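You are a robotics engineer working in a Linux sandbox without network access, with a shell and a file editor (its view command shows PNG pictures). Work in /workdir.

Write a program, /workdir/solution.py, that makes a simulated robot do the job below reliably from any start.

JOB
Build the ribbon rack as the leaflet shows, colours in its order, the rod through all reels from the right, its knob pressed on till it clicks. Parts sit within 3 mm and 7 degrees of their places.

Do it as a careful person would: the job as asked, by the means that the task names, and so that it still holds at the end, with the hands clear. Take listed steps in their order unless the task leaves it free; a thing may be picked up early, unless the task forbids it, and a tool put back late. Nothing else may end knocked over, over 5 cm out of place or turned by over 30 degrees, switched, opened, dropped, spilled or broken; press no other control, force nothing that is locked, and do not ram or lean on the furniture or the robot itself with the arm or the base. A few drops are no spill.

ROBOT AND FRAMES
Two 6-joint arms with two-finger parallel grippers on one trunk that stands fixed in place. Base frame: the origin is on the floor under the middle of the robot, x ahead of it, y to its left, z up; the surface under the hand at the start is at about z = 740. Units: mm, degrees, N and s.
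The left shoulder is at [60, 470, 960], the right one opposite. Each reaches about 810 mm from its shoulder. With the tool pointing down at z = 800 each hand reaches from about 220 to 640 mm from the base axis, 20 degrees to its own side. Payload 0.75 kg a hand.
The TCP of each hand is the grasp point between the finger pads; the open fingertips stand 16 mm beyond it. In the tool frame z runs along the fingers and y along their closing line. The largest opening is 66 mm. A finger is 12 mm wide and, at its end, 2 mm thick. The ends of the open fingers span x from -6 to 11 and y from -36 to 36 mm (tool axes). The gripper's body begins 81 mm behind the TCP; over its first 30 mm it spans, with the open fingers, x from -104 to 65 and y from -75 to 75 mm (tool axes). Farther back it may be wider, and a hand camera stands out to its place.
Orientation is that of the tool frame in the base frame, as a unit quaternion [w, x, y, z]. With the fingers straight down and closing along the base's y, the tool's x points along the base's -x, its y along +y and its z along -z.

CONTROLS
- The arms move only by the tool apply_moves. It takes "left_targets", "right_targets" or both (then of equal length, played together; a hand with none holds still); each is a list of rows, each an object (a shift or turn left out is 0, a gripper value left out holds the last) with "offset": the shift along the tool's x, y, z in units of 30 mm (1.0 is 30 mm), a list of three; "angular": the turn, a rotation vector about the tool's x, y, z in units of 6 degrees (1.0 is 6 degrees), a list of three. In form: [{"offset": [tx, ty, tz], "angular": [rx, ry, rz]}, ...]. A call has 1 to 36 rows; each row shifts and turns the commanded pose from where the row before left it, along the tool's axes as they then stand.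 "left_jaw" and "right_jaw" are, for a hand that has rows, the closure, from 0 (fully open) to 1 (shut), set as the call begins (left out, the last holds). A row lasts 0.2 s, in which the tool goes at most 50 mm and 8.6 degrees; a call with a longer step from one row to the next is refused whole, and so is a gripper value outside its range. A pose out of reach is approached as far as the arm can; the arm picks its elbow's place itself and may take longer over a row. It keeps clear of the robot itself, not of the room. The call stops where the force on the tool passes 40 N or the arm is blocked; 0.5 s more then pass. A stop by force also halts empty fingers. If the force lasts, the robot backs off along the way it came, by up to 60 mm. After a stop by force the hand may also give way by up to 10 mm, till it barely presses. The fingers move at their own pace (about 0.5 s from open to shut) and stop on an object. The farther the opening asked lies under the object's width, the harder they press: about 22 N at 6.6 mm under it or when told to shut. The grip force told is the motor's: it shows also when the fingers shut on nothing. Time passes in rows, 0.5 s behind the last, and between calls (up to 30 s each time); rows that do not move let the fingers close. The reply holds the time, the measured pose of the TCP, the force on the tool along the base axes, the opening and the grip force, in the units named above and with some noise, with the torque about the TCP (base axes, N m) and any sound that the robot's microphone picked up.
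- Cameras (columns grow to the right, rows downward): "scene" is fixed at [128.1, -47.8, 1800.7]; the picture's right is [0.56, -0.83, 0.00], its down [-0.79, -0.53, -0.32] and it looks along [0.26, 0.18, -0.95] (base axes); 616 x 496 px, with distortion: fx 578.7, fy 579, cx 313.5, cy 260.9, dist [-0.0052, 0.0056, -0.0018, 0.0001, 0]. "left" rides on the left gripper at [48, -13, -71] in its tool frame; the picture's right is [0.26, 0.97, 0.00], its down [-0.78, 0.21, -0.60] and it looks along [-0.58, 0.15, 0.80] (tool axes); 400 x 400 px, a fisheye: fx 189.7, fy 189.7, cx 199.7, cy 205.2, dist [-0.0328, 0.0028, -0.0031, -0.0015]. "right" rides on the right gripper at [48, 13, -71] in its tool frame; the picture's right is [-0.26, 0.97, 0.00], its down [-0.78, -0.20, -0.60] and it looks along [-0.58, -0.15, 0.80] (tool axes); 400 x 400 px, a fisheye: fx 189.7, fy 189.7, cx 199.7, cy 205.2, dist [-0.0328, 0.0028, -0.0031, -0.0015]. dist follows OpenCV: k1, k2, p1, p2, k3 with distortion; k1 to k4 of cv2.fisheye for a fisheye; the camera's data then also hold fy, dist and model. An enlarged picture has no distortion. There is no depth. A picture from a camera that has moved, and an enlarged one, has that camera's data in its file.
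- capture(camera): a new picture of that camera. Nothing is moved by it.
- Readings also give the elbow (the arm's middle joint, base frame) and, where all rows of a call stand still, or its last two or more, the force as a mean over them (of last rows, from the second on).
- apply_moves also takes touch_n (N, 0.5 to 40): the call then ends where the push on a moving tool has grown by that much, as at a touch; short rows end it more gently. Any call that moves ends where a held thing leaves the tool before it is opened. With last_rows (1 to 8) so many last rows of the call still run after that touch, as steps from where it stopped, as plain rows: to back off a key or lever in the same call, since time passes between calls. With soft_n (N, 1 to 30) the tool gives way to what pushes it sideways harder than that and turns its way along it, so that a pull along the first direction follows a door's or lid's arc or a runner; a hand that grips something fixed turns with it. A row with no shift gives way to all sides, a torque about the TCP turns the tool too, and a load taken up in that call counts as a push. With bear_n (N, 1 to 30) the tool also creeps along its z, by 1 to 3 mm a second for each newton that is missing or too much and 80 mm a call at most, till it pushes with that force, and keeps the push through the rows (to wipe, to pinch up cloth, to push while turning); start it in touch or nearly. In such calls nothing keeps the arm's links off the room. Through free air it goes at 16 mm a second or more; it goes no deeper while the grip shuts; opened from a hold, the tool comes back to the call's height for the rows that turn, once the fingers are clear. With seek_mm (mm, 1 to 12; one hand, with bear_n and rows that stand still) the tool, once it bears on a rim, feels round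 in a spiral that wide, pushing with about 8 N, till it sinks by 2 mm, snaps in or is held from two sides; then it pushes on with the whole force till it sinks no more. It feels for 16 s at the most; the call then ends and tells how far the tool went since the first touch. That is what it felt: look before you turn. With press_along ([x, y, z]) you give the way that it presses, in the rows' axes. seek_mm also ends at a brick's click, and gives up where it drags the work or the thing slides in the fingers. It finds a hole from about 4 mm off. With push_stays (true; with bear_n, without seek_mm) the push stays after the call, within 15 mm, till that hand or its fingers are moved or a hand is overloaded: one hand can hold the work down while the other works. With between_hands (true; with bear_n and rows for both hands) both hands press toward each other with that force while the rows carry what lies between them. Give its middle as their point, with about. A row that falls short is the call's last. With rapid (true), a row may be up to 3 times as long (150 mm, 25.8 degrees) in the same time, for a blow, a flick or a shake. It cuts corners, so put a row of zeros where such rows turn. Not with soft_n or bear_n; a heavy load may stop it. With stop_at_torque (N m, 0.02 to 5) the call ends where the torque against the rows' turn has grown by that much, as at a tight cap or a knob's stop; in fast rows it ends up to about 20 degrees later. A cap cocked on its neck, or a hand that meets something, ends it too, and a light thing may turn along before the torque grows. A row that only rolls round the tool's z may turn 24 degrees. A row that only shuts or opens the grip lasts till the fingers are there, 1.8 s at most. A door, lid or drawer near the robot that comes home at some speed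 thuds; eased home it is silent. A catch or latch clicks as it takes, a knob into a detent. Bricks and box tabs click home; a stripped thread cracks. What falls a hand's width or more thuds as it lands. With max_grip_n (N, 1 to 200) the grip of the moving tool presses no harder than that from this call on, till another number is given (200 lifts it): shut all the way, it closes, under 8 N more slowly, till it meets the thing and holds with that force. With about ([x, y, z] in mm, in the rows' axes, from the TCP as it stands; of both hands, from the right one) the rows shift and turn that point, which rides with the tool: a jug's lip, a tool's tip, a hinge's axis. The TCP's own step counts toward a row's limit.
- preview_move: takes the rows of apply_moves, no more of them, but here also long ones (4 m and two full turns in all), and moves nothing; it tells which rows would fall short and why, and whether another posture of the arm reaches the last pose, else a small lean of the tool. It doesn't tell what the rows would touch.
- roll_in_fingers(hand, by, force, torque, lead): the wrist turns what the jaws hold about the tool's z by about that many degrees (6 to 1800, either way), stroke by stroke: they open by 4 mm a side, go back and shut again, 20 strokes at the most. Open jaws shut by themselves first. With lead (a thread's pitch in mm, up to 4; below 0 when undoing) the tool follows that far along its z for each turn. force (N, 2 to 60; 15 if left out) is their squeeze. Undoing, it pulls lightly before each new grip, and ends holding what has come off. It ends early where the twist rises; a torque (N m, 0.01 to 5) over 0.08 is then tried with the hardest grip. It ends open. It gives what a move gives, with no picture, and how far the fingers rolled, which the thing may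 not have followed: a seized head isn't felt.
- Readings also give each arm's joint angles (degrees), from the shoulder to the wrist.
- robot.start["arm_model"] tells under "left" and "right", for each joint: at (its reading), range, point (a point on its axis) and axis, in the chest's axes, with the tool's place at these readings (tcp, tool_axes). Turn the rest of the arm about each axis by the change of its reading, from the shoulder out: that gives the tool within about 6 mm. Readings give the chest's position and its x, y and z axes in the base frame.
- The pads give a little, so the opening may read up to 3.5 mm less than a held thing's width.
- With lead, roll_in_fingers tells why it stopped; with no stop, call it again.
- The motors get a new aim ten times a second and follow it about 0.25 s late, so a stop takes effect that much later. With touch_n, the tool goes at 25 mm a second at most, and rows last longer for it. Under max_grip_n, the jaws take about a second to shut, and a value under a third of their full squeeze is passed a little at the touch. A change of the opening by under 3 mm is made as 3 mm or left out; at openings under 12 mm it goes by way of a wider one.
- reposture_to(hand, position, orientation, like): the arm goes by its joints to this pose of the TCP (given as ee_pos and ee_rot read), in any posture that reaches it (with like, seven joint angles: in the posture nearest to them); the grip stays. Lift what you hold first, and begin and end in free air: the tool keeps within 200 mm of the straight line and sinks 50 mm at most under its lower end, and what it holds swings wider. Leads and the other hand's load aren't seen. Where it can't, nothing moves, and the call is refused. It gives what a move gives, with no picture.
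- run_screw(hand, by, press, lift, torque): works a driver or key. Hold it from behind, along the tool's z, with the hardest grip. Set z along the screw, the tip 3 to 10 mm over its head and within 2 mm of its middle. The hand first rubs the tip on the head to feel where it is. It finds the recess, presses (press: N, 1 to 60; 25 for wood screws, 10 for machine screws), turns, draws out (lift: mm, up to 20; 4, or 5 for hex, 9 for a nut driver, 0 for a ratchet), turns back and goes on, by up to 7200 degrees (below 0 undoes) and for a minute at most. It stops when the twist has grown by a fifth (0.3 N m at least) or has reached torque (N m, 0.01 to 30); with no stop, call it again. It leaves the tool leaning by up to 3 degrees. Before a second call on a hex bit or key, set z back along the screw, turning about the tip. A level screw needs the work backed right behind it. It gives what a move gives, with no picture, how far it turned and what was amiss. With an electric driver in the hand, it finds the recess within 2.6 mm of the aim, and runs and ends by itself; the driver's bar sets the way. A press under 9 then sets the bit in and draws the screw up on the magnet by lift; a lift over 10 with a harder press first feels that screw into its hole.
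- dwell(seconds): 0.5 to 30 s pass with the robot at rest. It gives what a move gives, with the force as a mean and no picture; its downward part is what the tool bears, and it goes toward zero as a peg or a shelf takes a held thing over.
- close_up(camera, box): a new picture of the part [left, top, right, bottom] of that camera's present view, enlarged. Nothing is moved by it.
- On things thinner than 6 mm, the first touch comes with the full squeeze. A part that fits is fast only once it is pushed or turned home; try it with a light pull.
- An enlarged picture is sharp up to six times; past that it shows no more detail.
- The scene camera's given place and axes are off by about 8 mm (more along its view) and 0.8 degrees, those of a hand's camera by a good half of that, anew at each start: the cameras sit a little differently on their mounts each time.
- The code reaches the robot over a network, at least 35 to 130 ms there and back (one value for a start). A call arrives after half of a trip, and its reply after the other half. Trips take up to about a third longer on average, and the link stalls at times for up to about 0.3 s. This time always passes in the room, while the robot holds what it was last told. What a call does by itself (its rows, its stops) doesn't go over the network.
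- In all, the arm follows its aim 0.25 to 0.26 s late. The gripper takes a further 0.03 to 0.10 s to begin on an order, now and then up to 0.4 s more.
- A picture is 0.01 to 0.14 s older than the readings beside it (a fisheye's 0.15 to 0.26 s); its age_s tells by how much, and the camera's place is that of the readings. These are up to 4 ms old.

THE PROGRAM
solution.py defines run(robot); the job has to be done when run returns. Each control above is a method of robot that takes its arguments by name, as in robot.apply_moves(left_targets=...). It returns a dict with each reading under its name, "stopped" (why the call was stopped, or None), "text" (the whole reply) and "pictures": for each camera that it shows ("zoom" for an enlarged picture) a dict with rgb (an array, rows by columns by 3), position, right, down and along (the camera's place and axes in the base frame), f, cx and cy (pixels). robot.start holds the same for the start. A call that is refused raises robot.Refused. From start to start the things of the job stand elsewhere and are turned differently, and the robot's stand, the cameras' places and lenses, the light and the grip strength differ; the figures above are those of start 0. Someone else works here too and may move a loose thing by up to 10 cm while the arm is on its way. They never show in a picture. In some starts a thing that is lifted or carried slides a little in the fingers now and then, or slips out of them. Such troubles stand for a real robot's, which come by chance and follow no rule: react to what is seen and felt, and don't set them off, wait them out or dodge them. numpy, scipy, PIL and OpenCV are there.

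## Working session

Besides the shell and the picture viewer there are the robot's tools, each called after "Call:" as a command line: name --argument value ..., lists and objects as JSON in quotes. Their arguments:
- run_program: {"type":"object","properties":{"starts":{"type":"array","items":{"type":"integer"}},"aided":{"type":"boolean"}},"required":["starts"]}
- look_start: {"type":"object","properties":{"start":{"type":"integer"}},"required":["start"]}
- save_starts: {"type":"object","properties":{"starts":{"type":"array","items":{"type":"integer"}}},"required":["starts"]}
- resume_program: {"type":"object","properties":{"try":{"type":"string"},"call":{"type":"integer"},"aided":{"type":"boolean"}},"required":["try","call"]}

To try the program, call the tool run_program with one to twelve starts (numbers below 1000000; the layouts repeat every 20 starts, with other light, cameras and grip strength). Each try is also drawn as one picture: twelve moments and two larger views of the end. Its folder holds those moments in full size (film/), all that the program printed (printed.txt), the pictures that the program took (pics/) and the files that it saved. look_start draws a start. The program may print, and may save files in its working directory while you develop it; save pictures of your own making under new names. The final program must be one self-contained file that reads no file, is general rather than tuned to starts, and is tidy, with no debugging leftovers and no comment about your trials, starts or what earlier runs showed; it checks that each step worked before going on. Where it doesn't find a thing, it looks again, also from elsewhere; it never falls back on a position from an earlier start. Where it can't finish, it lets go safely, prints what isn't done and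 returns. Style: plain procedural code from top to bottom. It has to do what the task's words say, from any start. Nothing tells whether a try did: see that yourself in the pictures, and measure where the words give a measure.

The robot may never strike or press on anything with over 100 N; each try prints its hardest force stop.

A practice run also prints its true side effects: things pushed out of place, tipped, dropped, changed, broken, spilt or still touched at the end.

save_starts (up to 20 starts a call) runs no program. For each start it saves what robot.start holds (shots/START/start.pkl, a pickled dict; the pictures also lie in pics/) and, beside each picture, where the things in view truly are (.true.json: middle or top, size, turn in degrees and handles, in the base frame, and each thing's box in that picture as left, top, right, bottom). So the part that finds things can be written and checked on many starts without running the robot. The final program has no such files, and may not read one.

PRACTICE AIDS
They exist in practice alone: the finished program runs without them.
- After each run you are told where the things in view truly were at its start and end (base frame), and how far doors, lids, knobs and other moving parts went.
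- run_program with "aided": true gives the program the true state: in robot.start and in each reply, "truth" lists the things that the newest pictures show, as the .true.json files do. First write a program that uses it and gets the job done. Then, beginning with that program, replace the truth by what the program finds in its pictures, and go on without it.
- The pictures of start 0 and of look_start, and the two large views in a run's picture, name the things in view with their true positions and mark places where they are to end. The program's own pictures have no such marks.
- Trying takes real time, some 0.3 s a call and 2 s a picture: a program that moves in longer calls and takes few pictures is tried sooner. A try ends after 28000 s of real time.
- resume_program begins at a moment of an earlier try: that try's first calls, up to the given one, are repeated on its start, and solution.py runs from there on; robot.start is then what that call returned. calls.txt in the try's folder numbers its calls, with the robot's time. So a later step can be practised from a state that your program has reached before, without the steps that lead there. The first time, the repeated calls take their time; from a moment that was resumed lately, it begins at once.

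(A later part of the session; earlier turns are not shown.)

```bash
cd /workdir/dev; cat src/belief.py src/room.py
```

```text
# ---------------------------------------------------------------- what is known, and how well
# One Kalman filter holds the poses of the things, of the cameras on their mounts, and the errors of
# the joints' readings. Each entry has six numbers and hangs on a parent (None: the room).

def spread_of(mm, degrees):
    return np.diag(np.concatenate([np.ones(3) * mm, np.ones(3) * np.radians(degrees)]) ** 2)


def seen_from(T):
    """Turns six numbers of a small move in an outer frame into those in the frame T."""
    R, p = T[:3, :3], T[:3, 3]
    return np.block([[R.T, R.T @ np.cross(p, np.eye(3))], [np.zeros((3, 3)), R.T]])


def upright_spread(T, across, up, tip, spin, about=(0, 0, 0)):
    """Spread of a pose T, given across and along the room's vertical (mm and degrees)."""
    A = seen_from(pose(R=T[:3, :3]) @ pose(-np.asarray(about)))
    return A @ spread_of([across, across, up], [tip, tip, spin]) @ A.T


def believe(w, name, value, spread, parent=None):
    if name not in w["rows"]:
        w["rows"][name] = np.arange(6) + len(w["cov"])
        w["cov"] = np.pad(w["cov"], (0, 6))
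    rows = w["rows"][name]
    w["cov"][rows, :] = w["cov"][:, rows] = 0
    w["value"][name], w["parent"][name] = value, parent
    loosen(w, name, spread)


def loosen(w, name, spread):
    w["cov"][np.ix_(w["rows"][name], w["rows"][name])] += spread


def nudged(value, change):
    return value + change if value.ndim == 1 else value @ small(change)


def where(w, name):
    """The pose in the room of a thing, a camera or a hand's tool."""
    if name is None:
        return np.eye(4)
    if name in SIDE:
        return chain(name, w["joints"][name] + w["value"][name + " joints"])[0] @ w["value"][name]
    return where(w, w["parent"][name]) @ w["value"][name]


def between(w, a, b):
    return inv(where(w, a)) @ where(w, b)


def lineage(w, name):
    if name is None:
        return []
    return [name, name + " joints"] if name in SIDE else [name] + lineage(w, w["parent"][name])


def sensitivity(w, a, b):
    """How the pose of b, seen from a, changes with the filter's numbers."""
    back = between(w, b, a)
    J = np.zeros((6, len(w["cov"])))
    for name in set(lineage(w, a)) ^ set(lineage(w, b)):
        value = w["value"][name]
        for row, step in zip(w["rows"][name], np.eye(6) * 1e-4):
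            w["value"][name] = nudged(value, step)
            J[:, row] = six(back @ between(w, a, b)) / 1e-4
        w["value"][name] = value
    return J


def absorb(w, J, spread, fit):
    """Takes a fitted pose into the filter."""
    gain = w["cov"] @ J.T @ np.linalg.inv(spread)
    change = gain @ fit["change"]
    w["cov"] -= gain @ (spread - np.linalg.inv(np.linalg.inv(spread) + fit["info"])) @ gain.T
    w["cov"] = (w["cov"] + w["cov"].T) / 2
    for name, rows in w["rows"].items():
        w["value"][name] = nudged(w["value"][name], change[rows])


def forget(w, name):
    """Leaves a thing, and all that stands on it, out of the known things."""
    w["things"] = [other for other in w["things"] if name not in (other, w["parent"][other])]


def hang(w, name, parent, value, spread):
    believe(w, name, value, spread, parent)
    w["things"] = [other for other in w["things"] if other != name] + [name]


ARM_SLACK = spread_of(1.0, 0.3)
FIT_ERROR = spread_of(0.15, 0.1)


def take_reading(w, hand, T):
    """Notes a tool's pose as read. The arm's remaining error is forgotten as the arm moves on."""
    moved = six(inv(w["read"].get(hand, T)) @ T)
    w["read"][hand], w["joints"][hand] = T, joints_for(hand, T)[0]
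    kept = np.exp(-np.linalg.norm(moved[:3]) / 200 - np.linalg.norm(moved[3:]) / 0.8)
    rows = w["rows"][hand]
    w["cov"][rows, :] *= kept
    w["cov"][:, rows] *= kept
    w["value"][hand] = small(kept * six(w["value"][hand]))
    loosen(w, hand, (1 - kept ** 2) * ARM_SLACK)


def take_reply(w, reply):
    w["reply"] = reply
    w["clicked"] |= any(sound in reply["text"].partition("heard:")[2] for sound in ("snap", "click"))
    for hand in SIDE:
        take_reading(w, hand, pose(reply[hand + "_ee_pos"], from_quat(reply[hand + "_ee_rot"])))


def new_world(robot):
    start = robot.start
    w = {"robot": robot, "rows": {}, "value": {}, "parent": {}, "cov": np.zeros((0, 0)), "things": [],
         "read": {}, "joints": {}, "aim": {}, "mount": {}, "lens": start["pictures"], "calibrated": [], "colour": {},
         "lost": [], "clicked": False}
    believe(w, "scene camera", camera_pose(start["pictures"]["scene"]), spread_of([4, 4, 8], 0.5))
    for hand in SIDE:
        believe(w, hand, np.eye(4), ARM_SLACK)
        believe(w, hand + " joints", np.zeros(6), np.diag(np.radians([0.7, 0.7, 0.8, 2.5, 2.2, 4.5]) ** 2))
    take_reply(w, start)
    for hand in SIDE:
        w["mount"][hand] = inv(w["read"][hand]) @ camera_pose(start["pictures"][hand])
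        believe(w, hand + " camera", w["mount"][hand], spread_of([3.5, 3.5, 5], 0.4), hand)
    return w


# ---------------------------------------------------------------- looking

def opening(w, hand):
    return w["reply"][hand + "_grip_width"]


def corners_of(w, name):
    return apply(where(w, name), shape_of(name)["corners"])


def snap(w, camera, points, margin=0.06):
    """An enlarged picture that covers the points, as far as the camera sees them."""
    lens = w["lens"][camera]
    seen = apply(inv(where(w, camera + " camera")), points)
    slopes = np.clip(seen[:, :2] / np.maximum(seen[:, 2:], 10), -1.1, 1.1)
    height, width = lens["rgb"].shape[:2]
    half = (slopes.max(axis=0) - slopes.min(axis=0)) / 2 + margin
    half = max(half[0] / width, half[1] / height, 0.09 / lens["f"]) * np.array([width, height])
    middle = (slopes.max(axis=0) + slopes.min(axis=0)) / 2
    window = np.clip(middle + half * np.array([[-1, -1], [1, -1], [1, 1], [-1, 1]]), -1.15, 1.15)
    a, b, c, d = project(lens, np.column_stack([window, np.ones(4)]))
    left, top = np.clip([max(a[0], d[0]), max(a[1], b[1])], 0, [width - 30, height - 30])
    right, bottom = np.clip([min(b[0], c[0]), min(c[1], d[1])], [left + 24, top + 24], [width, height])
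    reply = w["robot"].close_up(camera=camera, box=[int(left), int(top), int(right), int(bottom)])
    picture = reply["pictures"]["zoom"]
    if camera in SIDE:
        w["mount"][camera] = w["mount"][camera] @ small(0.1 * six(inv(w["read"][camera] @ w["mount"][camera]) @ camera_pose(picture)))
        take_reading(w, camera, camera_pose(picture) @ inv(w["mount"][camera]))
    return prepare(picture)


def screens(w, camera, but):
    """All that may stand between a camera and a thing."""
    back = inv(where(w, camera + " camera"))
    found = [(shape_of(name), back @ where(w, name), 0.4) for name in w["things"] if name != but]
    return found + [(finger_shape(opening(w, hand)), back @ where(w, hand), 0.8) for hand in SIDE if hand != but]


def match(w, camera, view, name, shape=None, aside=np.inf):
    """Fits a thing, or a hand's fingers, to a picture just taken."""
    J = sensitivity(w, camera + " camera", name)
    spread = J @ w["cov"] @ J.T + FIT_ERROR
    shape = shape or (finger_shape(opening(w, name)) if name in SIDE else shape_of(name))
    fit = fit_shape(view, shape, between(w, camera + " camera", name), spread, screens(w, camera, name), aside)
    return fit and dict(fit, J=J, spread=spread)


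def observe(w, camera, view, name, least=0.35, shape=None, aside=np.inf):
    """Updates the filter from what a picture just taken shows of a thing. Tells whether it was there."""
    fit = match(w, camera, view, name, shape, aside)
    if fit is None or fit["match"] < least:
        return False
    absorb(w, fit["J"], fit["spread"], fit)
    return True


# ---------------------------------------------------------------- keeping clear of things

def hull_of(corners, step=3.5):
    """A convex body: its planes, points along its edges, and the middle and half size of its box."""
    hull = ConvexHull(corners)
    skin = [corners[hull.vertices]]
    for face, others in enumerate(hull.neighbors):
        for other in others:
            if other > face and hull.equations[face, :3] @ hull.equations[other, :3] < 0.9999:
                a, b = corners[np.intersect1d(hull.simplices[face], hull.simplices[other])]
                skin.append(np.linspace(a, b, int(np.linalg.norm(b - a) / step) + 2)[1:-1])
    centre = (corners.min(axis=0) + corners.max(axis=0)) / 2
    return {"planes": np.unique(hull.equations.round(5), axis=0), "skin": np.vstack(skin), "centre": centre,
            "half": corners.max(axis=0) - centre}


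BODIES = {kind: hull_of(shape["corners"]) for kind, shape in SHAPES.items()}
BODIES["base"] = hull_of(box_corners((-100, 100), (-58, 58), (0, BASE_TOP)))
FINGERS = [hull_of(corners) for corners in np.split(finger_shape(0)["corners"], 4)]
WRIST = [hull_of(box_corners(*sides)) for sides in (
    ((-28, 28), (-76, 76), (-108, -76)), ((28, 66), (-27, 27), (-92, -61)),
    ((-106, -28), (-25, 25), (-142, -81)), ((-38, 38), (-38, 38), (-225, -108)))]
ROBOT = [(hull_of(box_corners((0, 182), (-620, 620), (780, 836)), 10), np.eye(4))] + [
    (hull_of(np.vstack([ring(x, 0, 0, 85, 8) for x in (-20, 130)]), 10), shift(*at) @ turn(EY, 90)) for at in SHOULDER.values()]


def body_of(name):
    return BODIES[kind_of(name)]


def middle_of(w, name):
    return apply(where(w, name), body_of(name)["centre"])


def gripper(T, width):
    """The bodies of a gripper, each with its pose."""
    return [(b, T @ shift(y=np.sign(b["centre"][1]) * width / 2)) for b in FINGERS] + [(b, T) for b in WRIST]


def held(w, hand):
    return next((name for name in w["things"] if w["parent"][name] == hand), None)


def load_of(w, hand, T, width=None):
    """The bodies that move with a hand."""
    name = held(w, hand)
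    bodies = gripper(T, opening(w, hand) if width is None else width)
    return bodies + [(body_of(name), T @ w["value"][name])] if name else bodies


def standing(w, but=()):
    """The bodies of the robot's platform and of the things that no hand holds."""
    return ROBOT + [(body_of(name), where(w, name)) for name in w["things"] if name not in but and w["parent"][name] not in SIDE]


def other_hand(hand):
    return "right" if hand == "left" else "left"


def in_the_way(w, hand, but=()):
    other = other_hand(hand)
    return standing(w, but) + load_of(w, other, where(w, other))


def gap(movers, others, enough=30.0):
    """About the least distance between two sets of bodies; below 0 where they overlap."""
    if not others:
        return enough
    centres = np.array([apply(T, body["centre"]) for body, T in others])
    halves = np.array([np.abs(T[:3, :3]) @ body["half"] for body, T in others])
    for a, A in movers:
        apart = (np.abs(centres - apply(A, a["centre"])) - halves - np.abs(A[:3, :3]) @ a["half"]).max(axis=1)
        for k in np.flatnonzero(apart < enough):
            b, B = others[k]
            T = inv(B) @ A
            depths = apply(T, a["skin"]) @ b["planes"][:, :3].T + b["planes"][:, 3]
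            if depths.min(axis=0).max() < enough:
                back = apply(inv(T), b["skin"]) @ a["planes"][:, :3].T + a["planes"][:, 3]
                enough = min(enough, depths.max(axis=1).min(), back.max(axis=1).min())
    return enough


def over_table(movers):
    return min((body["skin"] @ T[2, :3]).min() + T[2, 3] for body, T in movers) - TABLE
```

```bash
cd /workdir/dev; cat src/move.py src/grip.py
```

```text
# ---------------------------------------------------------------- moving
# The joints sag under their load and stick until the command leads them by their friction, so
# each command carries that lead.

class Trouble(Exception):
    """A step did not go as planned."""


def lead_of(hand, q):
    """The lead (radians) that each joint needs against its load, and against its friction."""
    T, points, axes = chain(hand, q)
    weights = [(2, (points[1] + points[2]) / 2, 7.8), (4, (points[2] + points[3]) / 2, 7.8),
               (6, points[3] + 80 * T[:3, 2], 6.9)]
    load = sum(np.sum(np.cross(at - points, -EZ * newtons) * axes, axis=1) * (np.arange(6) < last)
               for last, at, newtons in weights) / 1000
    sag = -load * [0, 0.162, 0.14, 0.8, 0.45, 0]
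    friction = np.array([0.06, 0.1, 0.1, 0.16, 0.16, 0.16]) + np.abs(load) * [0, 0.095, 0.11, 0, 0, 0]
    return np.radians(sag), np.radians(friction)


def reading_for(w, hand, T):
    """The joint readings at which the tool truly has the pose T."""
    return joints_for(hand, T @ inv(w["value"][hand]))[0] - w["value"][hand + " joints"]


def room_at(hand, T):
    """How many mm of reach are left at a tool pose; below 0 where it is out of reach."""
    q, left = joints_for(hand, T)
    inside = np.degrees(np.minimum(q - JOINT_RANGE[:, 0], JOINT_RANGE[:, 1] - q)) - [6, 4, 8, 8, 6, 12]
    return min(left - 3, 3 * inside[[0, 1, 3, 4, 5]].min(), 3 * (np.degrees(q[4]) - 15), 3 * (168 - np.degrees(q[2])))


def rows_through(w, hand, aims):
    rows = []
    for T in aims:
        d = six(inv(w["aim"][hand]) @ T)
        n = int(max(np.linalg.norm(d[:3]) / 48, np.degrees(np.linalg.norm(d[3:])) / 8.3)) + 1
        start = w["aim"][hand]
        for k in range(1, n + 1):
            step = six(inv(w["aim"][hand]) @ start @ small(d * k / n))
            rows.append({"offset": (step[:3] / 30).tolist(), "angular": (np.degrees(step[3:]) / 6).tolist()})
            w["aim"][hand] = w["aim"][hand] @ small(step)
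    return rows


def anchor(w, hand):
    """Commands the pose that the hand has, so that the commanded pose is known again."""
    q = w["joints"][hand] + lead_of(hand, w["joints"][hand])[0]
    T = chain(hand, q)[0]
    try:
        take_reply(w, w["robot"].reposture_to(hand=hand, position=T[:3, 3].tolist(), orientation=to_quat(T[:3, :3]),
                                              like=w["reply"][hand + "_joint angles"]))
    except w["robot"].Refused:
        T = w["read"][hand]
    w["aim"][hand] = T


def command(w, joints, **options):
    """Plays lists of commanded joint angles, one list for each hand that moves."""
    rows = {hand: rows_through(w, hand, [chain(hand, q)[0] for q in qs]) for hand, qs in joints.items()}
    count = max(len(r) for r in rows.values())
    for first in range(0, count, 36):
        targets = {hand + "_targets": (r + [{"offset": [0, 0, 0]}] * count)[first:min(first + 36, count)]
                   for hand, r in rows.items()}
        take_reply(w, w["robot"].apply_moves(**targets, **options))
        why = w["reply"]["stopped"]
        if why:
            for hand in joints:
                anchor(w, hand)
            raise Trouble(why)


def commanded(w, hand):
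    return joints_for(hand, w["aim"][hand])[0]


def led(w, hand, path):
    """Commands that take the joints along a path of readings."""
    last, result = w["joints"][hand], []
    sag, friction = lead_of(hand, last)
    strain = np.clip((commanded(w, hand) - last - sag) / friction, -1, 1)
    for q in path:
        sag, friction = lead_of(hand, q)
        strain = np.clip(strain + (q - last) / np.radians(0.06), -1, 1)
        result.append(q + sag + strain * friction)
        last = q
    return result


def glide(hand, start, goal, stride):
    """Tool poses from one to another. In a wide swing the wrist goes straight and its joints turn evenly."""
    qa, qb = joints_for(hand, start)[0], joints_for(hand, goal)[0]
    twist = rotvec(start[:3, :3].T @ goal[:3, :3])
    swing = max(np.abs(qb - qa)[3:].max(), np.linalg.norm(twist))
    n = int(max(np.linalg.norm(goal[:3, 3] - start[:3, 3]) / stride, np.degrees(swing) / 7.5)) + 1
    poses = []
    for s in np.arange(1, n + 1) / n:
        T = pose(start[:3, 3] + s * (goal[:3, 3] - start[:3, 3]), start[:3, :3] @ rot(s * twist))
        if swing > 0.8:
            T[:3, :3] = chain(hand, qa + s * (qb - qa))[0][:3, :3]
            T[:2, 3] += HAND * (T[:2, 2] - start[:2, 2] - s * (goal[:2, 2] - start[:2, 2]))
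        poses.append(T)
    return poses


def track(hand, start, goals, stride):
    """Tool poses, one a row, through the goals, with a pause at each."""
    poses = []
    for goal in goals:
        poses += glide(hand, poses[-1] if poses else start, goal, stride) + [goal]
    return poses


def jaw_option(hand, width):
    return {} if width is None else {hand + "_jaw": float(np.clip(1 - width / 66, 0, 1))}


def follow(w, hand, poses, width=None):
    if min(room_at(hand, T) for T in poses) < min(-2, room_at(hand, where(w, hand))):
        raise Trouble("a place is out of the %s hand's reach" % hand)
    command(w, {hand: led(w, hand, [reading_for(w, hand, T) for T in poses])}, **jaw_option(hand, width))


def move(w, hand, goals, speed=60.0, width=None):
    follow(w, hand, track(hand, where(w, hand), goals, 0.2 * speed), width)


def set_jaw(w, hand, width):
    command(w, {hand: [commanded(w, hand)] * 4}, **jaw_option(hand, width))


def raised(T, mm):
    return shift(z=mm) @ T


def drawn_in(hand, T):
    """The pose, moved level towards the shoulder as far as its reach asks for."""
    inward = unit((SHOULDER[hand] - T[:3, 3] + HAND * T[:3, 2]) * [1, 1, 0])
    while -150 < joints_for(hand, T)[1] < 8:
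        T = pose(2 * inward) @ T
    return T


def lifted(hand, T, mm):
    """The pose raised by so many mm, or by as many as the arm allows."""
    poses = (drawn_in(hand, raised(T, z)) for z in np.linspace(mm, 0, 12))
    return next((U for U in poses if room_at(hand, U) > 0), T)


def travel(w, hand, goal, width=None, margin=16.0):
    """Goes to a pose in free air, no higher than the things on the way ask for."""
    start, others = where(w, hand), in_the_way(w, hand)
    wide = max(opening(w, hand), width or 0)

    def free(T):
        bodies = load_of(w, hand, T, wide)
        return min(gap(bodies, others, margin), over_table(bodies))

    limits, best = (free(start) - 1.5, free(goal) - 1.5), (-np.inf, None)
    for rise in (0, 12, 25, 40, 55, 70, 90, 115, 145):
        level = max(start[2, 3], goal[2, 3]) + rise
        vias = [lifted(hand, T, level - T[2, 3]) for T in (start, goal)]
        poses = track(hand, start, [T for T, end in zip(vias, (start, goal)) if T[2, 3] > end[2, 3] + 1] + [goal], 30)
        worst = min(room_at(hand, T) for T in poses) - min(0, room_at(hand, start))
        for a, b in zip([start] + poses, poses):
            for T in glide(hand, a, b, 10):
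                need = min(limit + 0.5 * np.linalg.norm(T[:2, 3] - end[:2, 3]) for limit, end in zip(limits, (start, goal)))
                worst = min(worst, free(T) - min(need, margin - 1))
            if worst < best[0]:
                break
        if worst > best[0]:
            best = (worst, poses)
        if worst >= 0:
            break
    if best[0] < -8:
        raise Trouble("the %s hand has no free way" % hand)
    follow(w, hand, best[1], width)


def miss(w, hand, goal, point):
    """How far a point of the tool is from where it is at the goal (mm), and the turn left (radians)."""
    here = where(w, hand)
    return apply(goal, point) - apply(here, point), rotvec(goal[:3, :3] @ here[:3, :3].T)


def settle(w, hand, goal, frame, limits, point=PINCH, degrees=1.2, tries=8):
    """Works a point of the tool to within limits (mm along a frame's axes) of its goal, in small steps
    of as few joints as will do. The wrist, which moves in jumps, is left alone while it can be."""
    scale = frame[:3, :3].T / np.array(limits, float)[:, None]
    for left in range(tries, -1, -1):
        off, twist = miss(w, hand, goal, point)
        turned = np.degrees(np.linalg.norm(twist)) > degrees
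        if np.abs(scale @ off).max() < 1 and not turned:
            return True
        if not left:
            return False
        q = w["joints"][hand]
        T, points, axes = chain(hand, q)
        levers = np.cross(axes, apply(T, point) - points)
        step = np.zeros(6)
        if turned:
            step = reading_for(w, hand, goal) - q
            step[np.abs(step) < np.radians([0.04, 0.1, 0.1, 0.25, 0.25, 0.25])] = 0
        else:
            for group in ([0], [2], [0, 2], [1], [0, 1], [1, 2], [0, 1, 2]):
                A = scale @ levers[group].T
                amounts = np.linalg.solve(A.T @ A + 2e3 * np.eye(len(group)), A.T @ scale @ off)
                if np.abs(scale @ off - A @ amounts).max() < 0.7 or len(group) == 3:
                    step[group] = amounts
                    break
        sag, friction = lead_of(hand, q)
        aim, way = commanded(w, hand), np.sign(step)
        strain = np.maximum(way * (aim - q - sag), 0.7 * friction)
        command(w, {hand: [np.where(way != 0, q + sag + way * strain + 0.75 * step, aim)] * 2})


# ---------------------------------------------------------------- gripping
# A grip is the tool's pose in the frame of a thing. A span is the thing's thickness between the
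# fingers, and how far they open to take it.

SPANS = {"base": (42, 58), "end": (9, 25), "divider": (4, 20), "reel": (55, 66), "rod": (24, 42), "knob": (24, 44),
         "bar": (12, 25)}
EDGEWISE = {"end": (7.5, 14.5), "divider": (60, 66)}
SHAFT = (8, 22)
GRIP_SLIP = spread_of([0.8, 0.2, 0.8], [0.6, 2.5, 0.6])
ROLLS = [turn(EX, a) for a in range(0, 360, 10)]
FLIPS = [shift(), turn(EZ, 180)]
SYMMETRY = {"end": [shift()], "divider": FLIPS, "rod": ROLLS, "knob": ROLLS,
            "reel": [F @ R for F in FLIPS for R in ROLLS], "bar": [F @ R for F in FLIPS for R in ROLLS[::9]]}


def tool_turn(yaw, tilt):
    """The tool pointing down and then tipped towards yaw; the camera is on the side it is tipped away from."""
    return turn(EZ, yaw) @ turn(EY, 180 - tilt)


def grip_at(point, yaw, tilt):
    return shift(*point) @ tool_turn(yaw, tilt) @ shift(*-PINCH)


def span(name, grip):
    kind = kind_of(name)
    if kind == "rod" and apply(grip, PINCH)[0] < -12:
        return SHAFT
    return EDGEWISE[kind] if kind in EDGEWISE and abs(grip[0, 1]) < 0.7 else SPANS[kind]


def above(T, mm):
    """A tool pose backed off from what lies between its fingers, as nearly upwards as they allow."""
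    up = EZ - T[2, 1] * T[:3, 1]
    return pose(mm * unit(up - (1 - np.linalg.norm(up)) * T[:3, 2])) @ T


def lost(w, name):
    """Notes that a thing has to be looked for, and returns the trouble to raise."""
    forget(w, name)
    w["lost"].append(name)
    return Trouble("the %s is not where it was" % name)


def look(w, hand, points, names, margin=0.08):
    """Takes a picture of some points and tells which of the things named it shows."""
    view = snap(w, hand, points, margin)
    return [observe(w, hand, view, name) for name in names]


def expect(w, hand, points, names, margin=0.08):
    """Takes a picture that has to show the last thing named. Else the first that it lacks is lost."""
    seen = look(w, hand, points, names, margin)
    if not seen[-1]:
        raise lost(w, names[seen.index(False)])


def blocking(w, hand, T):
    """The share of the table that an arm hides from the scene camera."""
    joints = np.vstack([chain(hand, joints_for(hand, T)[0])[1][1:4], T[:3, 3]])
    eye = where(w, "scene camera")[:3, 3]
    arm, rays = np.linspace(joints[:-1], joints[1:], 6).reshape(-1, 3) - eye, WORKTOP[::37] - eye
    return np.mean(np.linalg.norm(np.cross(rays[:, None], arm), axis=2).min(axis=1) < 75 * np.linalg.norm(rays, axis=1))


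def park(w, hand):
    """Takes a hand out of the way, unless it holds the rod."""
    outer, inner = (shift(x, y * SIDE[hand], 1060) @ tool_turn(yaw * SIDE[hand], 0) for x, y, yaw in ((215, 530, 20), (110, 270, -70)))
    goal = inner if blocking(w, hand, inner) < blocking(w, hand, outer) - 0.12 else outer
    if held(w, hand) != "rod" and np.linalg.norm((where(w, hand) - goal)[:3, 3]) > 60:
        travel(w, hand, goal, None if held(w, hand) else 66)


def stand_clear(w):
    for hand in SIDE:
        park(w, hand)


def viewpoints(w, hand, point, distance=125, also=()):
    """Free tool poses from which a hand's camera sees a point, the plainest postures first."""
    others = in_the_way(w, hand) + list(also)
    poses = [shift(*point) @ tool_turn(yaw, tilt) @ shift(-15, 0, -distance)
             for yaw in range(-180, 180, 20) for tilt in (-20, 0, 20, 40)]
    poses = [T for T in poses if min(room_at(hand, T), room_at(hand, raised(T, 30))) > 8 and gap(load_of(w, hand, T, 66), others) >= 30]
    return sorted(poses, key=lambda T: np.abs(joints_for(hand, T)[0] - [0, 0, 0, 0, 1.2, 0])[3:].sum())


def watch(w, hand, point, direction, also=(), distances=(135, 170)):
    """Takes a hand's camera to where it sees a point most nearly along a direction."""
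    poses = [T for distance in distances for T in viewpoints(w, hand, point, distance, also)]
    if not poses:
        raise Trouble("the %s hand has no place to look from" % hand)
    travel(w, hand, max(poses, key=lambda T: unit(point - apply(T, w["mount"][hand][:3, 3])) @ unit(direction)), 66)


def calibrate(w, hand):
    """Learns a hand's errors from its own fingers and from a large thing seen in several postures."""
    if not look(w, hand, apply(where(w, hand), box_corners((0, 10), (-36, 36), (-15, 16))), [hand])[0]:
        raise Trouble("the %s camera does not show the fingers" % hand)
    for name in ("base", "stand", "rest", "cradle"):
        poses, used = viewpoints(w, hand, where(w, name)[:3, 3] + 15 * EZ) if name in w["things"] else [], []
        if len(poses) > 5:
            break
    else:
        raise Trouble("the %s hand has nothing to take its bearings from" % hand)
    for _ in range(4):
        wrists = [joints_for(hand, T)[0][3:] * [1.5, 2, 0.7] for T in poses]
        k = int(np.argmax([min((np.linalg.norm(q - u) for u in used), default=0) for q in wrists]))
        travel(w, hand, poses[k], 66, margin=30)
        used.append(wrists[k])
        expect(w, hand, corners_of(w, name), [name], 0.12)
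    w["calibrated"].append(hand)


def ready(w, hand):
    """Gets the other hand out of the way. Tells whether this hand's errors were learnt before; if not, learns them."""
    park(w, other_hand(hand))
    if hand in w["calibrated"]:
        return True
    calibrate(w, hand)
    return False


def firm(w, hand, thickness):
    return max(1.0, thickness - 6) < opening(w, hand) < thickness + 4


def check_grip(w, hand):
    name = held(w, hand)
    if name and not firm(w, hand, span(name, inv(w["value"][name]))[0]):
        hang(w, name, None, where(w, name), spread_of(5, 5))
        lost(w, name)
        raise Trouble("the %s has slipped out of the fingers" % name)


def slip_of(w, name):
    """How a thing may shift between the fingers, in the thing's own frame."""
    A = seen_from(shift(*-PINCH) @ w["value"][name])
    return A @ GRIP_SLIP @ A.T


def see_held(w, camera, view, name):
    """Finds how a thing now sits in the fingers."""
    for size, least in ((0.5, 0.35 if kind_of(name) == "divider" else 0.45), (8, 0.35), (40, 0.4)):
        loosen(w, name, size * slip_of(w, name))
        if observe(w, camera, view, name, least):
            return
    raise Trouble("the camera does not show the %s in the fingers" % name)


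def grasp(w, hand, name, grip, limits=(1.5, 1.2, 1.5), twin=np.eye(4)):
    """Closes a hand on a thing. The twin is the turn, one that leaves the thing looking the same,
    in whose frame the grip is given."""
    thickness, width = span(name, grip)
    names = [w["parent"][name], name] if w["parent"][name] else [name]
    travel(w, hand, above(where(w, name) @ twin @ grip, 45), width)
    expect(w, hand, corners_of(w, name), names, 0.2)
    move(w, hand, [above(where(w, name) @ twin @ grip, mm) for mm in (33, 0)])
    look(w, hand, corners_of(w, name), names, 0.2)
    settle(w, hand, where(w, name) @ twin @ grip, where(w, hand), limits)
    set_jaw(w, hand, 0)
    if not firm(w, hand, thickness):
        raise lost(w, name)
    hang(w, name, hand, between(w, hand, name) @ twin, spread_of(0.5, 0.5))


def release(w, hand, parent=None):
    name = held(w, hand)
    width = span(name, inv(w["value"][name]))[1]
    hang(w, name, parent, between(w, parent, name), spread_of(1.5, 1.5))
    set_jaw(w, hand, width)


def jostle(w, name, mm=1.0, degrees=0.6):
    """Allows for a thing having slid on the table."""
    loosen(w, name, upright_spread(where(w, name), mm, 0.02, 0.01, degrees))


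def carrying(w, hand, T):
    """The tool pose at which the thing in a hand has the pose T."""
    return T @ inv(w["value"][held(w, hand)])


def ease(hand, T, width, others):
    """How well a hand gets to a pose among other things: 23 at best, below 0 where it is cramped."""
    if T[2, 2] > -0.45:
        return -1000.0
    room = min(room_at(hand, T), room_at(hand, above(T, 45)))
    if room < 0:
        return room - 100
    bodies = gripper(T, width)
    return min(room / 2, 8) + 3 * min(gap(bodies, others, 5), over_table(bodies[:4]) + 2, over_table(bodies[4:]) - 1) - 2 * abs(T[2, 1])


def easiest(hand, name, T, grip, others):
    """The ease of a grip on a thing at the pose T, and the twin that gives it."""
    width = span(name, grip)[1]
    return max(((ease(hand, T @ S @ grip, width, others), S) for S in SYMMETRY[kind_of(name)]), key=lambda option: option[0])
```

```bash
cd /workdir/dev; cat src/find.py src/handle.py
```

```text
# ---------------------------------------------------------------- finding things
# A colour is its brightness and its two colour differences, each against the table's, and how far
# its brightness may stray.

COLOURS = {"pink": (0.08, 0.35, 0.06, 0.35), "wood": (-0.25, 0.21, 0.3, 0.4), "gold": (-0.2, 0.22, 0.42, 0.4),
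           "brown": (-0.55, 0.31, 0.25, 0.3), "black": (-0.85, 0.02, 0, 0.35), "white": (0.3, 0.015, 0.04, 0.17),
           "grey": (0, 0, 0, 0.3), "red": (-0.4, 1.1, 0.3, 0.4), "yellow": (-0.05, 0.19, 0.77, 0.4),
           "green": (-0.34, -0.54, 0.11, 0.4), "blue": (-0.34, -0.33, -0.5, 0.4), "purple": (-0.23, 0.39, -0.31, 0.4)}
RIBBONS = ["red", "yellow", "green", "blue", "purple"]
COLOURS_OF = {"leaflet": ["white"], "base": ["pink"], "knob": ["black"], "bar": ["brown"], "rod": ["gold"], "reel": RIBBONS}
BACKGROUND = np.array([(x, y, TABLE) for x in range(550, 900, 10) for y in range(-300, 400, 10)])
STABLE = {"end": [shift(), turn(EY, 90), turn(EY, -90), turn(EX, 90), turn(EX, -90), turn(EX, 180)],
          "divider": [shift(), turn(EY, 90), turn(EX, 90)], "reel": [shift(), turn(EY, 90)],
          "knob": [turn(EY, 90), turn(EY, -90), shift()], "rod": [turn(EY, -2.6)]}


def stable_lies(kind, step):
    """The ways in which a thing can lie on a level surface, with its middle at the origin."""
    yaws = np.arange(-130, -50, step) if kind == "leaflet" else np.arange(0, 360, step)
    return [turn(EZ, yaw) @ lie @ pose(-BODIES[kind]["centre"]) for lie in STABLE.get(kind, [shift()]) for yaw in yaws]


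def tumbled_lies(kind, step):
    """The ways in which a fallen part can lean on other things."""
    most = 20 if kind in ("rod", "bar") else 88
    return [turn(EZ, yaw) @ turn(EY, pitch) @ turn(EX, roll) @ pose(-BODIES[kind]["centre"])
            for pitch in np.arange(-most if kind in ("end", "knob", "rod") else 0, most, step)
            for yaw in np.arange(0, 360, step / np.cos(np.radians(pitch)))
            for roll in (np.arange(0, 360, step) if kind in ("end", "divider") else [0])]


def against_table(view, back):
    """A picture's colours, taken against the table's."""
    pixels = project(view, apply(back, WORKTOP[::7]))
    seen = sample(view["layers"], pixels[in_picture(view, pixels)][None])[0]
    return view["layers"] - np.median(seen[seen[:, 0] >= np.percentile(seen[:, 0], 40)], axis=0)


def likeness(layers, colours):
    """How much each pixel looks like one of the colours, from 0 to 1."""
    misfits = []
    for light, a, b, stray in (COLOURS[colour] for colour in colours):
        hue = 0.06 + 0.25 * np.hypot(a, b)
        misfits.append(np.sum(((layers - [light, a, b]) / [stray, hue, hue]) ** 2, axis=-1))
    return cv2.GaussianBlur((1 / (1 + np.min(misfits, axis=0) ** 2)).astype(np.float32), (0, 0), 1)


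def relief(w):
    """How high the known things stand over each spot of the worktop."""
    top = np.zeros(len(WORKTOP))
    for name in set(w["things"]) - {"leaflet", *(held(w, hand) for hand in SIDE)}:
        back = inv(where(w, name))
        for planes, _, _ in shape_of(name)["solids"]:
            rate = planes[:, :3] @ back[:3, 2]
            rate[np.abs(rate) < 1e-6] = 1e-6
            levels = -(apply(back, WORKTOP) @ planes[:, :3].T + planes[:, 3]) / rate
            high, low = levels[:, rate > 0].min(axis=1), levels[:, rate < 0].max(axis=1)
            top = np.where(high > low, np.maximum(top, high), top)
    return top.reshape(WORKTOP_CELLS)


def map_at(chart, points):
    """The values that a map of the worktop has under some points."""
    cells = np.rint((points[..., :2] - WORKTOP[0, :2]) / 5).astype(int)
    return chart[np.clip(cells[..., 0], 0, chart.shape[0] - 1), np.clip(cells[..., 1], 0, chart.shape[1] - 1)]


def unexplained(w, camera, view):
    """Which pixels show nothing that is known already, and the edges that nothing known accounts for."""
    back, clear = inv(where(w, camera + " camera")), np.ones(view["light"].shape, np.float32)
    hands = [load_of(w, hand, where(w, hand))[:len(FINGERS) if hand == camera else None] for hand in SIDE]
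    for body, T in standing(w) + hands[0] + hands[1]:
        seen = apply(back @ T, body["skin"])
        seen = seen[seen[:, 2] > 0.3 * np.linalg.norm(seen, axis=1)]
        if len(seen) > 2:
            cv2.fillConvexPoly(clear, cv2.convexHull(project(view, seen).astype(np.int32)), 0)
    known = np.zeros((8,) + clear.shape, np.uint8)
    for name in w["things"]:
        T = back @ where(w, name)
        points, tangents, _ = visible_edges(view, shape_of(name), T, screens(w, camera, name))
        pixels, normals, _ = linearise(view, T, points, tangents)
        for k in (-1, 0, 1):
            known[(direction_bins(normals) + k) % 8, *np.rint(pixels[:, ::-1].T).astype(int)] = 1
    return clear, edge_maps(view, 5, [1 - cv2.dilate(layer, np.ones((5, 5), np.uint8)) for layer in known])


def probes(view, shape, T, count=48):
    """Points on the edges that a shape at T shows (with their directions in the picture), just inside
    its outline, and just outside."""
    eye = inv(T)[:3, 3]
    points, tangents, _ = outline(shape, eye)
    some = np.random.default_rng(0).permutation(len(points))[:8 * count]
    some = some[~hidden(points[some], eye, shape["solids"])]
    points, tangents = points[some], tangents[some]
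    aside = np.cross(points - eye, tangents)
    aside *= np.resize([1, -1, 1.7, -1.7, 2.6, -2.6], len(aside))[:, None] / (np.linalg.norm(aside, axis=1, keepdims=True) + 1e-9)
    inner, outer = points + 3.5 * aside, points + 5.5 * aside
    inner = inner[hidden(2 * inner - eye, eye, shape["solids"], 0)]
    outer = outer[~hidden(2 * outer - eye, eye, shape["solids"], 4)]
    normals = linearise(view, T, points[:count], tangents[:count])[1]
    return points[:count], direction_bins(normals), inner[:count], outer[:count]


def mean_under(view, seen, image, *layer):
    """The mean of an image under each row of points (camera frame)."""
    pixels = project(view, seen)
    inside = in_picture(view, pixels, 0)
    columns, rows = np.rint(np.moveaxis(pixels, 2, 0) * inside).astype(int)
    return (image[(*layer, rows, columns)] * inside).sum(axis=1) / np.maximum(inside.sum(axis=1), 0.7 * seen.shape[1] + 1)


def likely_poses(view, back, shape, skin, lies, spots, heights, shade, clear, edges):
    """The poses, each a lie set down over a spot, in which a shape best covers its colour and lies on edges."""
    if not len(spots):
        return []
    rise = -apply(lies[0], skin)[:, 2].min() + map_at(heights, spots)
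    filling, around = shade * (0.6 + 0.4 * clear), shade * clear
    spots = spots[mean_under(view, apply(back, spots + np.outer(rise, EZ))[:, None], cv2.dilate(cv2.blur(filling, (5, 5)), np.ones((9, 9)))) > 0.2]
    found, tiles = [], np.unique(spots[:, :2] // 200, axis=0, return_inverse=True)[1].ravel()
    for tile in np.unique(tiles):
        for lie in lies:
            near, feet = spots[tiles == tile], apply(lie, skin)
            near[:, 2] += (map_at(heights, near[:, None] + feet) - feet[:, 2]).max(axis=1)
            on, bins, inner, outer = probes(view, shape, back @ pose(near.mean(axis=0)) @ lie)
            on, inner, outer = (apply(back, near)[:, None] + apply(lie, p) @ back[:3, :3].T for p in (on, inner, outer))
            score = (mean_under(view, inner, filling) - 0.8 * mean_under(view, outer, around)) * (0.2 + mean_under(view, on, edges, bins))
            found += [(score[k], pose(near[k]) @ lie) for k in np.argsort(-score)[:2]]
    return found


def overhang(heights, body, T):
    """How far the middle of a body lies beyond all the points that bear it (mm, up to 30)."""
    points = apply(T, body["skin"])
    bearing = points[points[:, 2] - TABLE - map_at(cv2.dilate(heights, np.ones((3, 3))), points) < 5]
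    return max(0, ((bearing - apply(T, body["centre"]))[:, :2] @ ring(0, 0, 0, 1, 16)[:, 1:].T).min(axis=0, initial=30).max())


def best_pose(w, camera, view, name, parent, options, shape=None, aside=np.inf, doubt=lambda T: 0):
    """Tries a thing in several poses, each with its spread, and keeps the one that the picture shows best."""
    merits = []
    for T, spread in options:
        hang(w, name, parent, T, spread)
        fit = match(w, camera, view, name, shape, aside)
        merits.append(fit["match"] - 0.003 * np.linalg.slogdet(spread)[1] - doubt(where(w, camera + " camera") @ fit["pose"])
                      if fit else -np.inf)
    hang(w, name, parent, *options[int(np.argmax(merits))])


def sight(w, camera, name, shape, colours, was):
    """Seeks a thing in a wide picture and checks the likeliest places, and the pose that it last had,
    in enlarged ones. Returns the picture that showed it."""
    kind, body = kind_of(name), body_of(name)
    ground = BACKGROUND if kind == "leaflet" else WORKTOP
    view = snap(w, camera, np.vstack([WORKTOP, ground + body["half"][2] * 2 * EZ]), 0)
    for other in ("stand", "base", "rest"):
        if other in w["things"]:
            observe(w, camera, view, other, 0.45)
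    back, heights, size = inv(where(w, camera + " camera")), relief(w), np.clip(np.linalg.norm(body["half"]), 33, 150)
    scene, step = (heights, likeness(against_table(view, back), colours), *unexplained(w, camera, view)), 650 / size
    skin = np.unique(np.vstack([shape["corners"], body["skin"][::5]]).round(1), axis=0) if name in SEAT else body["skin"][:8]
    options = [(score + 0.03, T, True) for score, T in likely_poses(view, back, shape, skin, stable_lies(kind, step), ground, *scene)]
    loose = name in SEAT
    if loose:
        spots = ground[map_at(cv2.dilate(heights, np.ones((int(size / 2.5),) * 2)), ground) > 0]
        if was is not None:
            spots = spots[np.linalg.norm((spots - apply(was, body["centre"]))[:, :2], axis=1) < 130]
            options += [(0.35, was, False)]
        options += [(score, T, False) for score, T in likely_poses(view, back, shape, skin, tumbled_lies(kind, 1.2 * step), spots, *scene)]
    options = sorted((option for option in options if option[0] > 0.2), key=lambda option: -option[0])[:400]
    flip = pose(body["centre"]) @ turn(EZ, 180) @ pose(-body["centre"])
    for _ in range(4):
        if not options:
            break
        middle, tries = apply(options[0][1], body["centre"]), []
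        here = [np.linalg.norm(apply(T, body["centre"]) - middle) < max(45, 0.6 * size) for _, T, _ in options]
        for (_, T, stable), near in zip(options, here):
            apart = min((np.abs(apply(T, skin) - apply(U, skin)).max() for U, _ in tries), default=np.inf)
            if near and len(tries) < (20 if loose else 8) and apart > max(9, 0.2 * size):
                level = stable and name != "leaflet" and (over_table([(body, T)]) < 1 or name == "bar")
                tries += [(U, upright_spread(U, 60, *((0.3, 0.1) if level else (6, 1 if stable else 7)), 0.6 * step, body["centre"]))
                          for U in (T, T @ flip)[:1 if name == "leaflet" else 2]]
        options = [option for option, near in zip(options, here) if not near]
        margin = 0.02 if camera == "scene" else 0.1
        zoom = snap(w, camera, np.vstack([apply(T, shape["corners"]) for T, _ in tries]), margin)
        best_pose(w, camera, zoom, name, None, tries, shape, 8, lambda T: 0.006 * loose * overhang(heights, body, T))
        if observe(w, camera, zoom, name, 0.45, shape, 8) and not any(
                np.linalg.norm(middle_of(w, other) - middle_of(w, name)) < 8 for other in w["things"] if other != name):
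            zoom = snap(w, camera, apply(where(w, name), shape["corners"]), margin)
            if observe(w, camera, zoom, name, 0.45, shape):
                return zoom
        forget(w, name)
    return None


def cameras(w, near, direction):
    """The scene camera, and then the free hands' cameras as they are taken over the table."""
    stand_clear(w)
    yield "scene"
    points = [np.array([x, y, TABLE]) for x in (290, 440) for y in (-330, -110, 110, 330)]
    for point in [near] + sorted(points, key=lambda point: np.linalg.norm(point - near)):
        hand = "left" if point[1] > -20 else "right"
        if not held(w, hand) and viewpoints(w, hand, point, 210):
            park(w, other_hand(hand))
            watch(w, hand, point, direction, distances=(210,))
            yield hand


def confirm(w, name):
    """Looks at a fallen part from up to three sides. Tells whether it is there in two pictures."""
    point = middle_of(w, name)
    hand = max(SIDE, key=lambda hand: len(viewpoints(w, hand, point, 170)) * (not held(w, hand)))
    ready(w, hand)
    around = [other for other in ("stand", "base", "cradle", "rest") if np.linalg.norm(middle_of(w, other) - point) < 170]
    seen = []
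    for yaw in yaw_of(where(w, name)) + np.array([45, 225, 135]):
        if seen.count(True) < 2 and seen.count(False) < 2:
            watch(w, hand, point, tool_turn(yaw, 38)[:3, 2])
            seen.append(look(w, hand, corners_of(w, name), around + [name], 0.25)[-1])
    return seen.count(True) == 2


def find(w, name):
    """Looks for a thing, with all that stands on it, until a camera shows it. Returns that camera and its picture."""
    load = [other for other in w["parent"] if w["parent"][other] == name]
    shape = joined([(shape_of(name), np.zeros(3))] + [(shape_of(other), w["value"][other][:3, 3]) for other in load])
    colours = [c for other in [name] + load for c in w["colour"].get(other) or COLOURS_OF.get(kind_of(other), ["wood"])]
    was = where(w, name) if name in w["value"] else None
    near = np.array([370, 0, TABLE] if was is None else [*middle_of(w, name)[:2], TABLE])
    forget(w, name)
    for camera in cameras(w, near, [1 if name == "leaflet" else 0.2, 0, -1]):
        view = sight(w, camera, name, shape, colours, was)
        if view and (was is None or name not in SEAT or confirm(w, name)):
            w["things"] += load
            return camera, view
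        forget(w, name)
    raise Trouble("no camera shows the " + name)


def ribbons_at(w, camera, view, patches):
    """The ribbon colour of each of five patches of points in the room."""
    back = inv(where(w, camera + " camera"))
    hues = [sample(view["layers"], project(view, apply(back, patch))[None])[0, :, 1:] for patch in patches]
    fits = np.array([[np.mean(hue @ unit(COLOURS[colour][1:3]) > 0.85 * np.linalg.norm(hue, axis=1) + 0.02)
                      for colour in RIBBONS] for hue in hues])
    order = linear_sum_assignment(-fits)[1]
    if fits[np.arange(5), order].min() < 0.2:
        raise Trouble("the ribbons' colours cannot be made out")
    return [RIBBONS[k] for k in order]


def map_table(w):
    """Maps how far each spot lies inside what is surely table: what looks like it, and what lies between the things."""
    view, back = snap(w, "scene", WORKTOP, 0), inv(where(w, "scene camera"))
    bare = mean_under(view, apply(back, WORKTOP)[:, None], likeness(against_table(view, back), ["grey"])) > 0.3
    fence = ConvexHull(np.vstack([corners_of(w, name)[:, :2] for name in w["things"]])).equations
    table = bare | ((WORKTOP[:, :2] @ fence[:, :2].T + fence[:, 2]).max(axis=1) < 0)
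    table = cv2.morphologyEx(table.reshape(WORKTOP_CELLS).astype(np.uint8), cv2.MORPH_CLOSE, np.ones((5, 5), np.uint8))
    w["table"] = 5 * cv2.distanceTransform(np.pad(table, 1), cv2.DIST_L2, 3)[1:-1, 1:-1]


def survey(w):
    """Finds all the things, and reads the order of the colours from the leaflet's view from above."""
    w["things"] = []
    camera, view = find(w, "leaflet")
    stripes = [[on_leaflet(66 + 18.4 * k + dx, up) for dx in (-2, 0, 2) for up in range(40, 62, 3)] for k in range(5)]
    order = ribbons_at(w, camera, view, apply(where(w, "leaflet"), stripes))
    in_slot, on_rails = spread_of([0.3, 0.7, 0.1], [0.1, 0.4, 0.3]), spread_of([1.5, 0.4, 0.3], [0.01, 0.5, 1])
    for name, x in zip(("end 0", "divider 3", "divider 2", "divider 1", "divider 0", "end 1"), range(-100, 101, 40)):
        believe(w, name, shift(x, 0, 6), in_slot, "stand")
    places = [shift(x, 0, 38) for x in range(-108, 109, 54)]
    for name, T in zip(REELS, places):
        believe(w, name, T, on_rails, "cradle")
    believe(w, "rod", shift(70, 30, 20), spread_of([3, 2, 0.3], [0.01, 0.2, 1.5]), "rest")
    find(w, "base")
    camera, view = find(w, "stand")
    for name in ("end 0", "end 1"):
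        best_pose(w, camera, view, name, "stand", [(w["value"][name] @ turn(EZ, a), in_slot) for a in (0, 180)])
    camera, view = find(w, "cradle")
    bands = [apply(where(w, "cradle") @ T, ring(0, 0, 0, 27.5, 48)[6:19]) for T in places]
    for colour, T in zip(ribbons_at(w, camera, view, bands), places):
        hang(w, REELS[order.index(colour)], "cradle", T, on_rails)
    w["colour"] = {name: [colour] for name, colour in zip(REELS, order)}
    camera, view = find(w, "rest")
    observe(w, camera, view, "rod")
    find(w, "bar")
    find(w, "knob")
    map_table(w)


# ---------------------------------------------------------------- shifting loose parts about

GRIPS = {"end": [grip_at((0, 0, 66), 90, tilt) for tilt in (22, 28, 34, 16, 40, 46)],
         "divider": [grip_at((0, 0, 62), 90, tilt) for tilt in (22, 28, 34, 16, 40)],
         "reel": [grip_at((0, 0, 1), 0, tilt) for tilt in (8, 14, 0, -8)],
         "reel 0": [grip_at((3, 0, 1), 0, tilt) for tilt in (-5, 0, 5, 10)],
         "reel 4": [grip_at((-3, 0, 1), 0, tilt) for tilt in (15, 20, 10)],
         "rod": [grip_at((9, 0, 0), 180, tilt) for tilt in (25, 15, 35)],
         "knob": [turn(EY, -90) @ grip_at((0, 0, 2), 0, tilt) for tilt in (42, 38, 34, 55, 62)],
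         "bar": [grip_at((0, 0, 2.5), 0, tilt) for tilt in (15, 25, 5, 35)]}


def fitting_grips(name):
    """The hand that fits a part, and the grips that it can do that with, the best first."""
    return "right" if name in ("rod", "bar") else "left", GRIPS.get(name) or GRIPS[kind_of(name)]


def any_grips(kind):
    """All the ways to hold a part: plates by the rim, or edgewise with the fingertips level with their far face."""
    if kind in EDGEWISE:
        centre, half = BODIES[kind]["centre"], BODIES[kind]["half"]
        rim = [shift(*centre + (half - 14) * turn(EX, a)[:3, 2]) @ turn(EX, a) @ grip_at((0, 0, 0), yaw, 0)
               for a in range(0, 360, 15) for yaw in (90, -90)]
        y, z = (-42.25, 72.3) if kind == "end" else (0, 44)
        return rim + [grip_at((side * (half[0] - 7.4 * np.cos(np.radians(tilt - 45))), y, z), 90 - 90 * way * side, way * tilt)
                      for tilt in (45, 52, 38, 70, 90) for side in (1, -1) for way in (1, -1)]
    tilts = sorted(np.arange(-180, 180, 7.5) if kind in ("reel", "knob") else (-30, -10, 10, 30), key=lambda tilt: abs(tilt - 15))
    return [grip_at((x, 0, 0), yaw, tilt) @ shift(z=-2.5 * (kind == "bar"))
            for x in {"rod": (-45, 9, -80, -120), "bar": (0, 35, 70)}.get(kind, [0]) for tilt in tilts for yaw in (0, 180)]


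def free_places(w, name, others):
    """Poses in which a part can lie on free spots of the table, the roomiest and nearest first."""
    body, middle = body_of(name), middle_of(w, name)
    spots = WORKTOP[np.all(WORKTOP[:, :2] % 20 == 0, axis=1) & (map_at(w["table"], WORKTOP) > 20)]
    reach = ARM_REACH - np.min([np.linalg.norm(spots + HAND * EZ - shoulder, axis=1) for shoulder in SHOULDER.values()], axis=0)
    room = np.array([gap([(BODIES["knob"], pose(spot))], others, 70) for spot in spots])
    spots, places = spots[np.argsort(0.06 * np.linalg.norm(spots - middle, axis=1) - np.minimum(room, 2 * reach))], []
    for _ in range(14):
        for spot in spots[:1]:
            places += [raised(pose(spot) @ lie, -apply(lie, body["skin"])[:, 2].min()) for lie in stable_lies(kind_of(name), 30)]
            spots = spots[np.linalg.norm(spots - spot, axis=1) > 65]
    return [T for T in places if map_at(w["table"], apply(T, body["skin"])).min() > 0 and gap([(body, T)], others, 15) > 12]


def plan_shift(w, name, others, handy):
    """The first of the fewest moves, each a grip and a place, after which a part lies handy."""
    holder, places = w["parent"][name], free_places(w, name, others)
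    holds = [(hand, grip) for grip in any_grips(kind_of(name)) for hand in SIDE if held(w, hand) in (None, name)]
    if holder in SIDE:
        queue = [(holder, inv(w["value"][name]), None, None)]
    else:
        around = standing(w, (name,))
        options = [(*easiest(hand, name, where(w, name), grip, around), hand, grip) for hand, grip in holds]
        queue = [(hand, grip, twin, None) for score, twin, hand, grip in sorted(options, key=lambda o: -round(o[0] / 3)) if score > 0]
    for hand, grip, twin, first in queue:
        width = span(name, grip)[1]
        reached = [ease(hand, T @ grip, width, others) > 12 for T in places]
        for T in (T for T, ok in zip(places, reached) if ok):
            move_on = first or (hand, grip, twin, T)
            if handy(T):
                return move_on
            usable = [ease(h, T @ g, span(name, g)[1], others) > 12 for h, g in holds]
            queue += [(*hold, None, move_on) for hold, ok in zip(holds, usable) if ok]
            holds = [hold for hold, ok in zip(holds, usable) if not ok]
        places = [T for T, ok in zip(places, reached) if not ok]
    raise Trouble("no hand can lay the %s where it is handy" % name)


def put_down(w, hand, T):
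    name = held(w, hand)
    travel(w, hand, raised(carrying(w, hand, T), 25))
    check_grip(w, hand)
    see_held(w, hand, snap(w, hand, corners_of(w, name), 0.1), name)
    move(w, hand, [raised(carrying(w, hand, T), 7)], 30)
    settle(w, hand, raised(carrying(w, hand, T), 7), shift(), (4, 4, 3), degrees=1)
    move(w, hand, [raised(carrying(w, hand, T), -1.5)], 20)
    release(w, hand)
    hang(w, name, None, T, upright_spread(T, 3, 0.3, 0.1, 2))
    move(w, hand, [above(where(w, hand), 45)])
    expect(w, hand, corners_of(w, name), [name], 0.15)


def shift_part(w, name, taken=()):
    """Puts a part down elsewhere or another way up, on its way to lying handy for the hand that fits it."""
    fitter, grips = fitting_grips(name)
    others = standing(w, (name,)) + list(taken)
    hand, grip, twin, T = plan_shift(w, name, others, lambda T: any(easiest(fitter, name, T, g, others)[0] > 15 for g in grips))
    if held(w, hand) != name:
        ready(w, hand)
        grasp(w, hand, name, grip, (1.5, 0.8, 0.8), twin)
        move(w, hand, [raised(where(w, hand), 30)], 40)
    put_down(w, hand, T)
```

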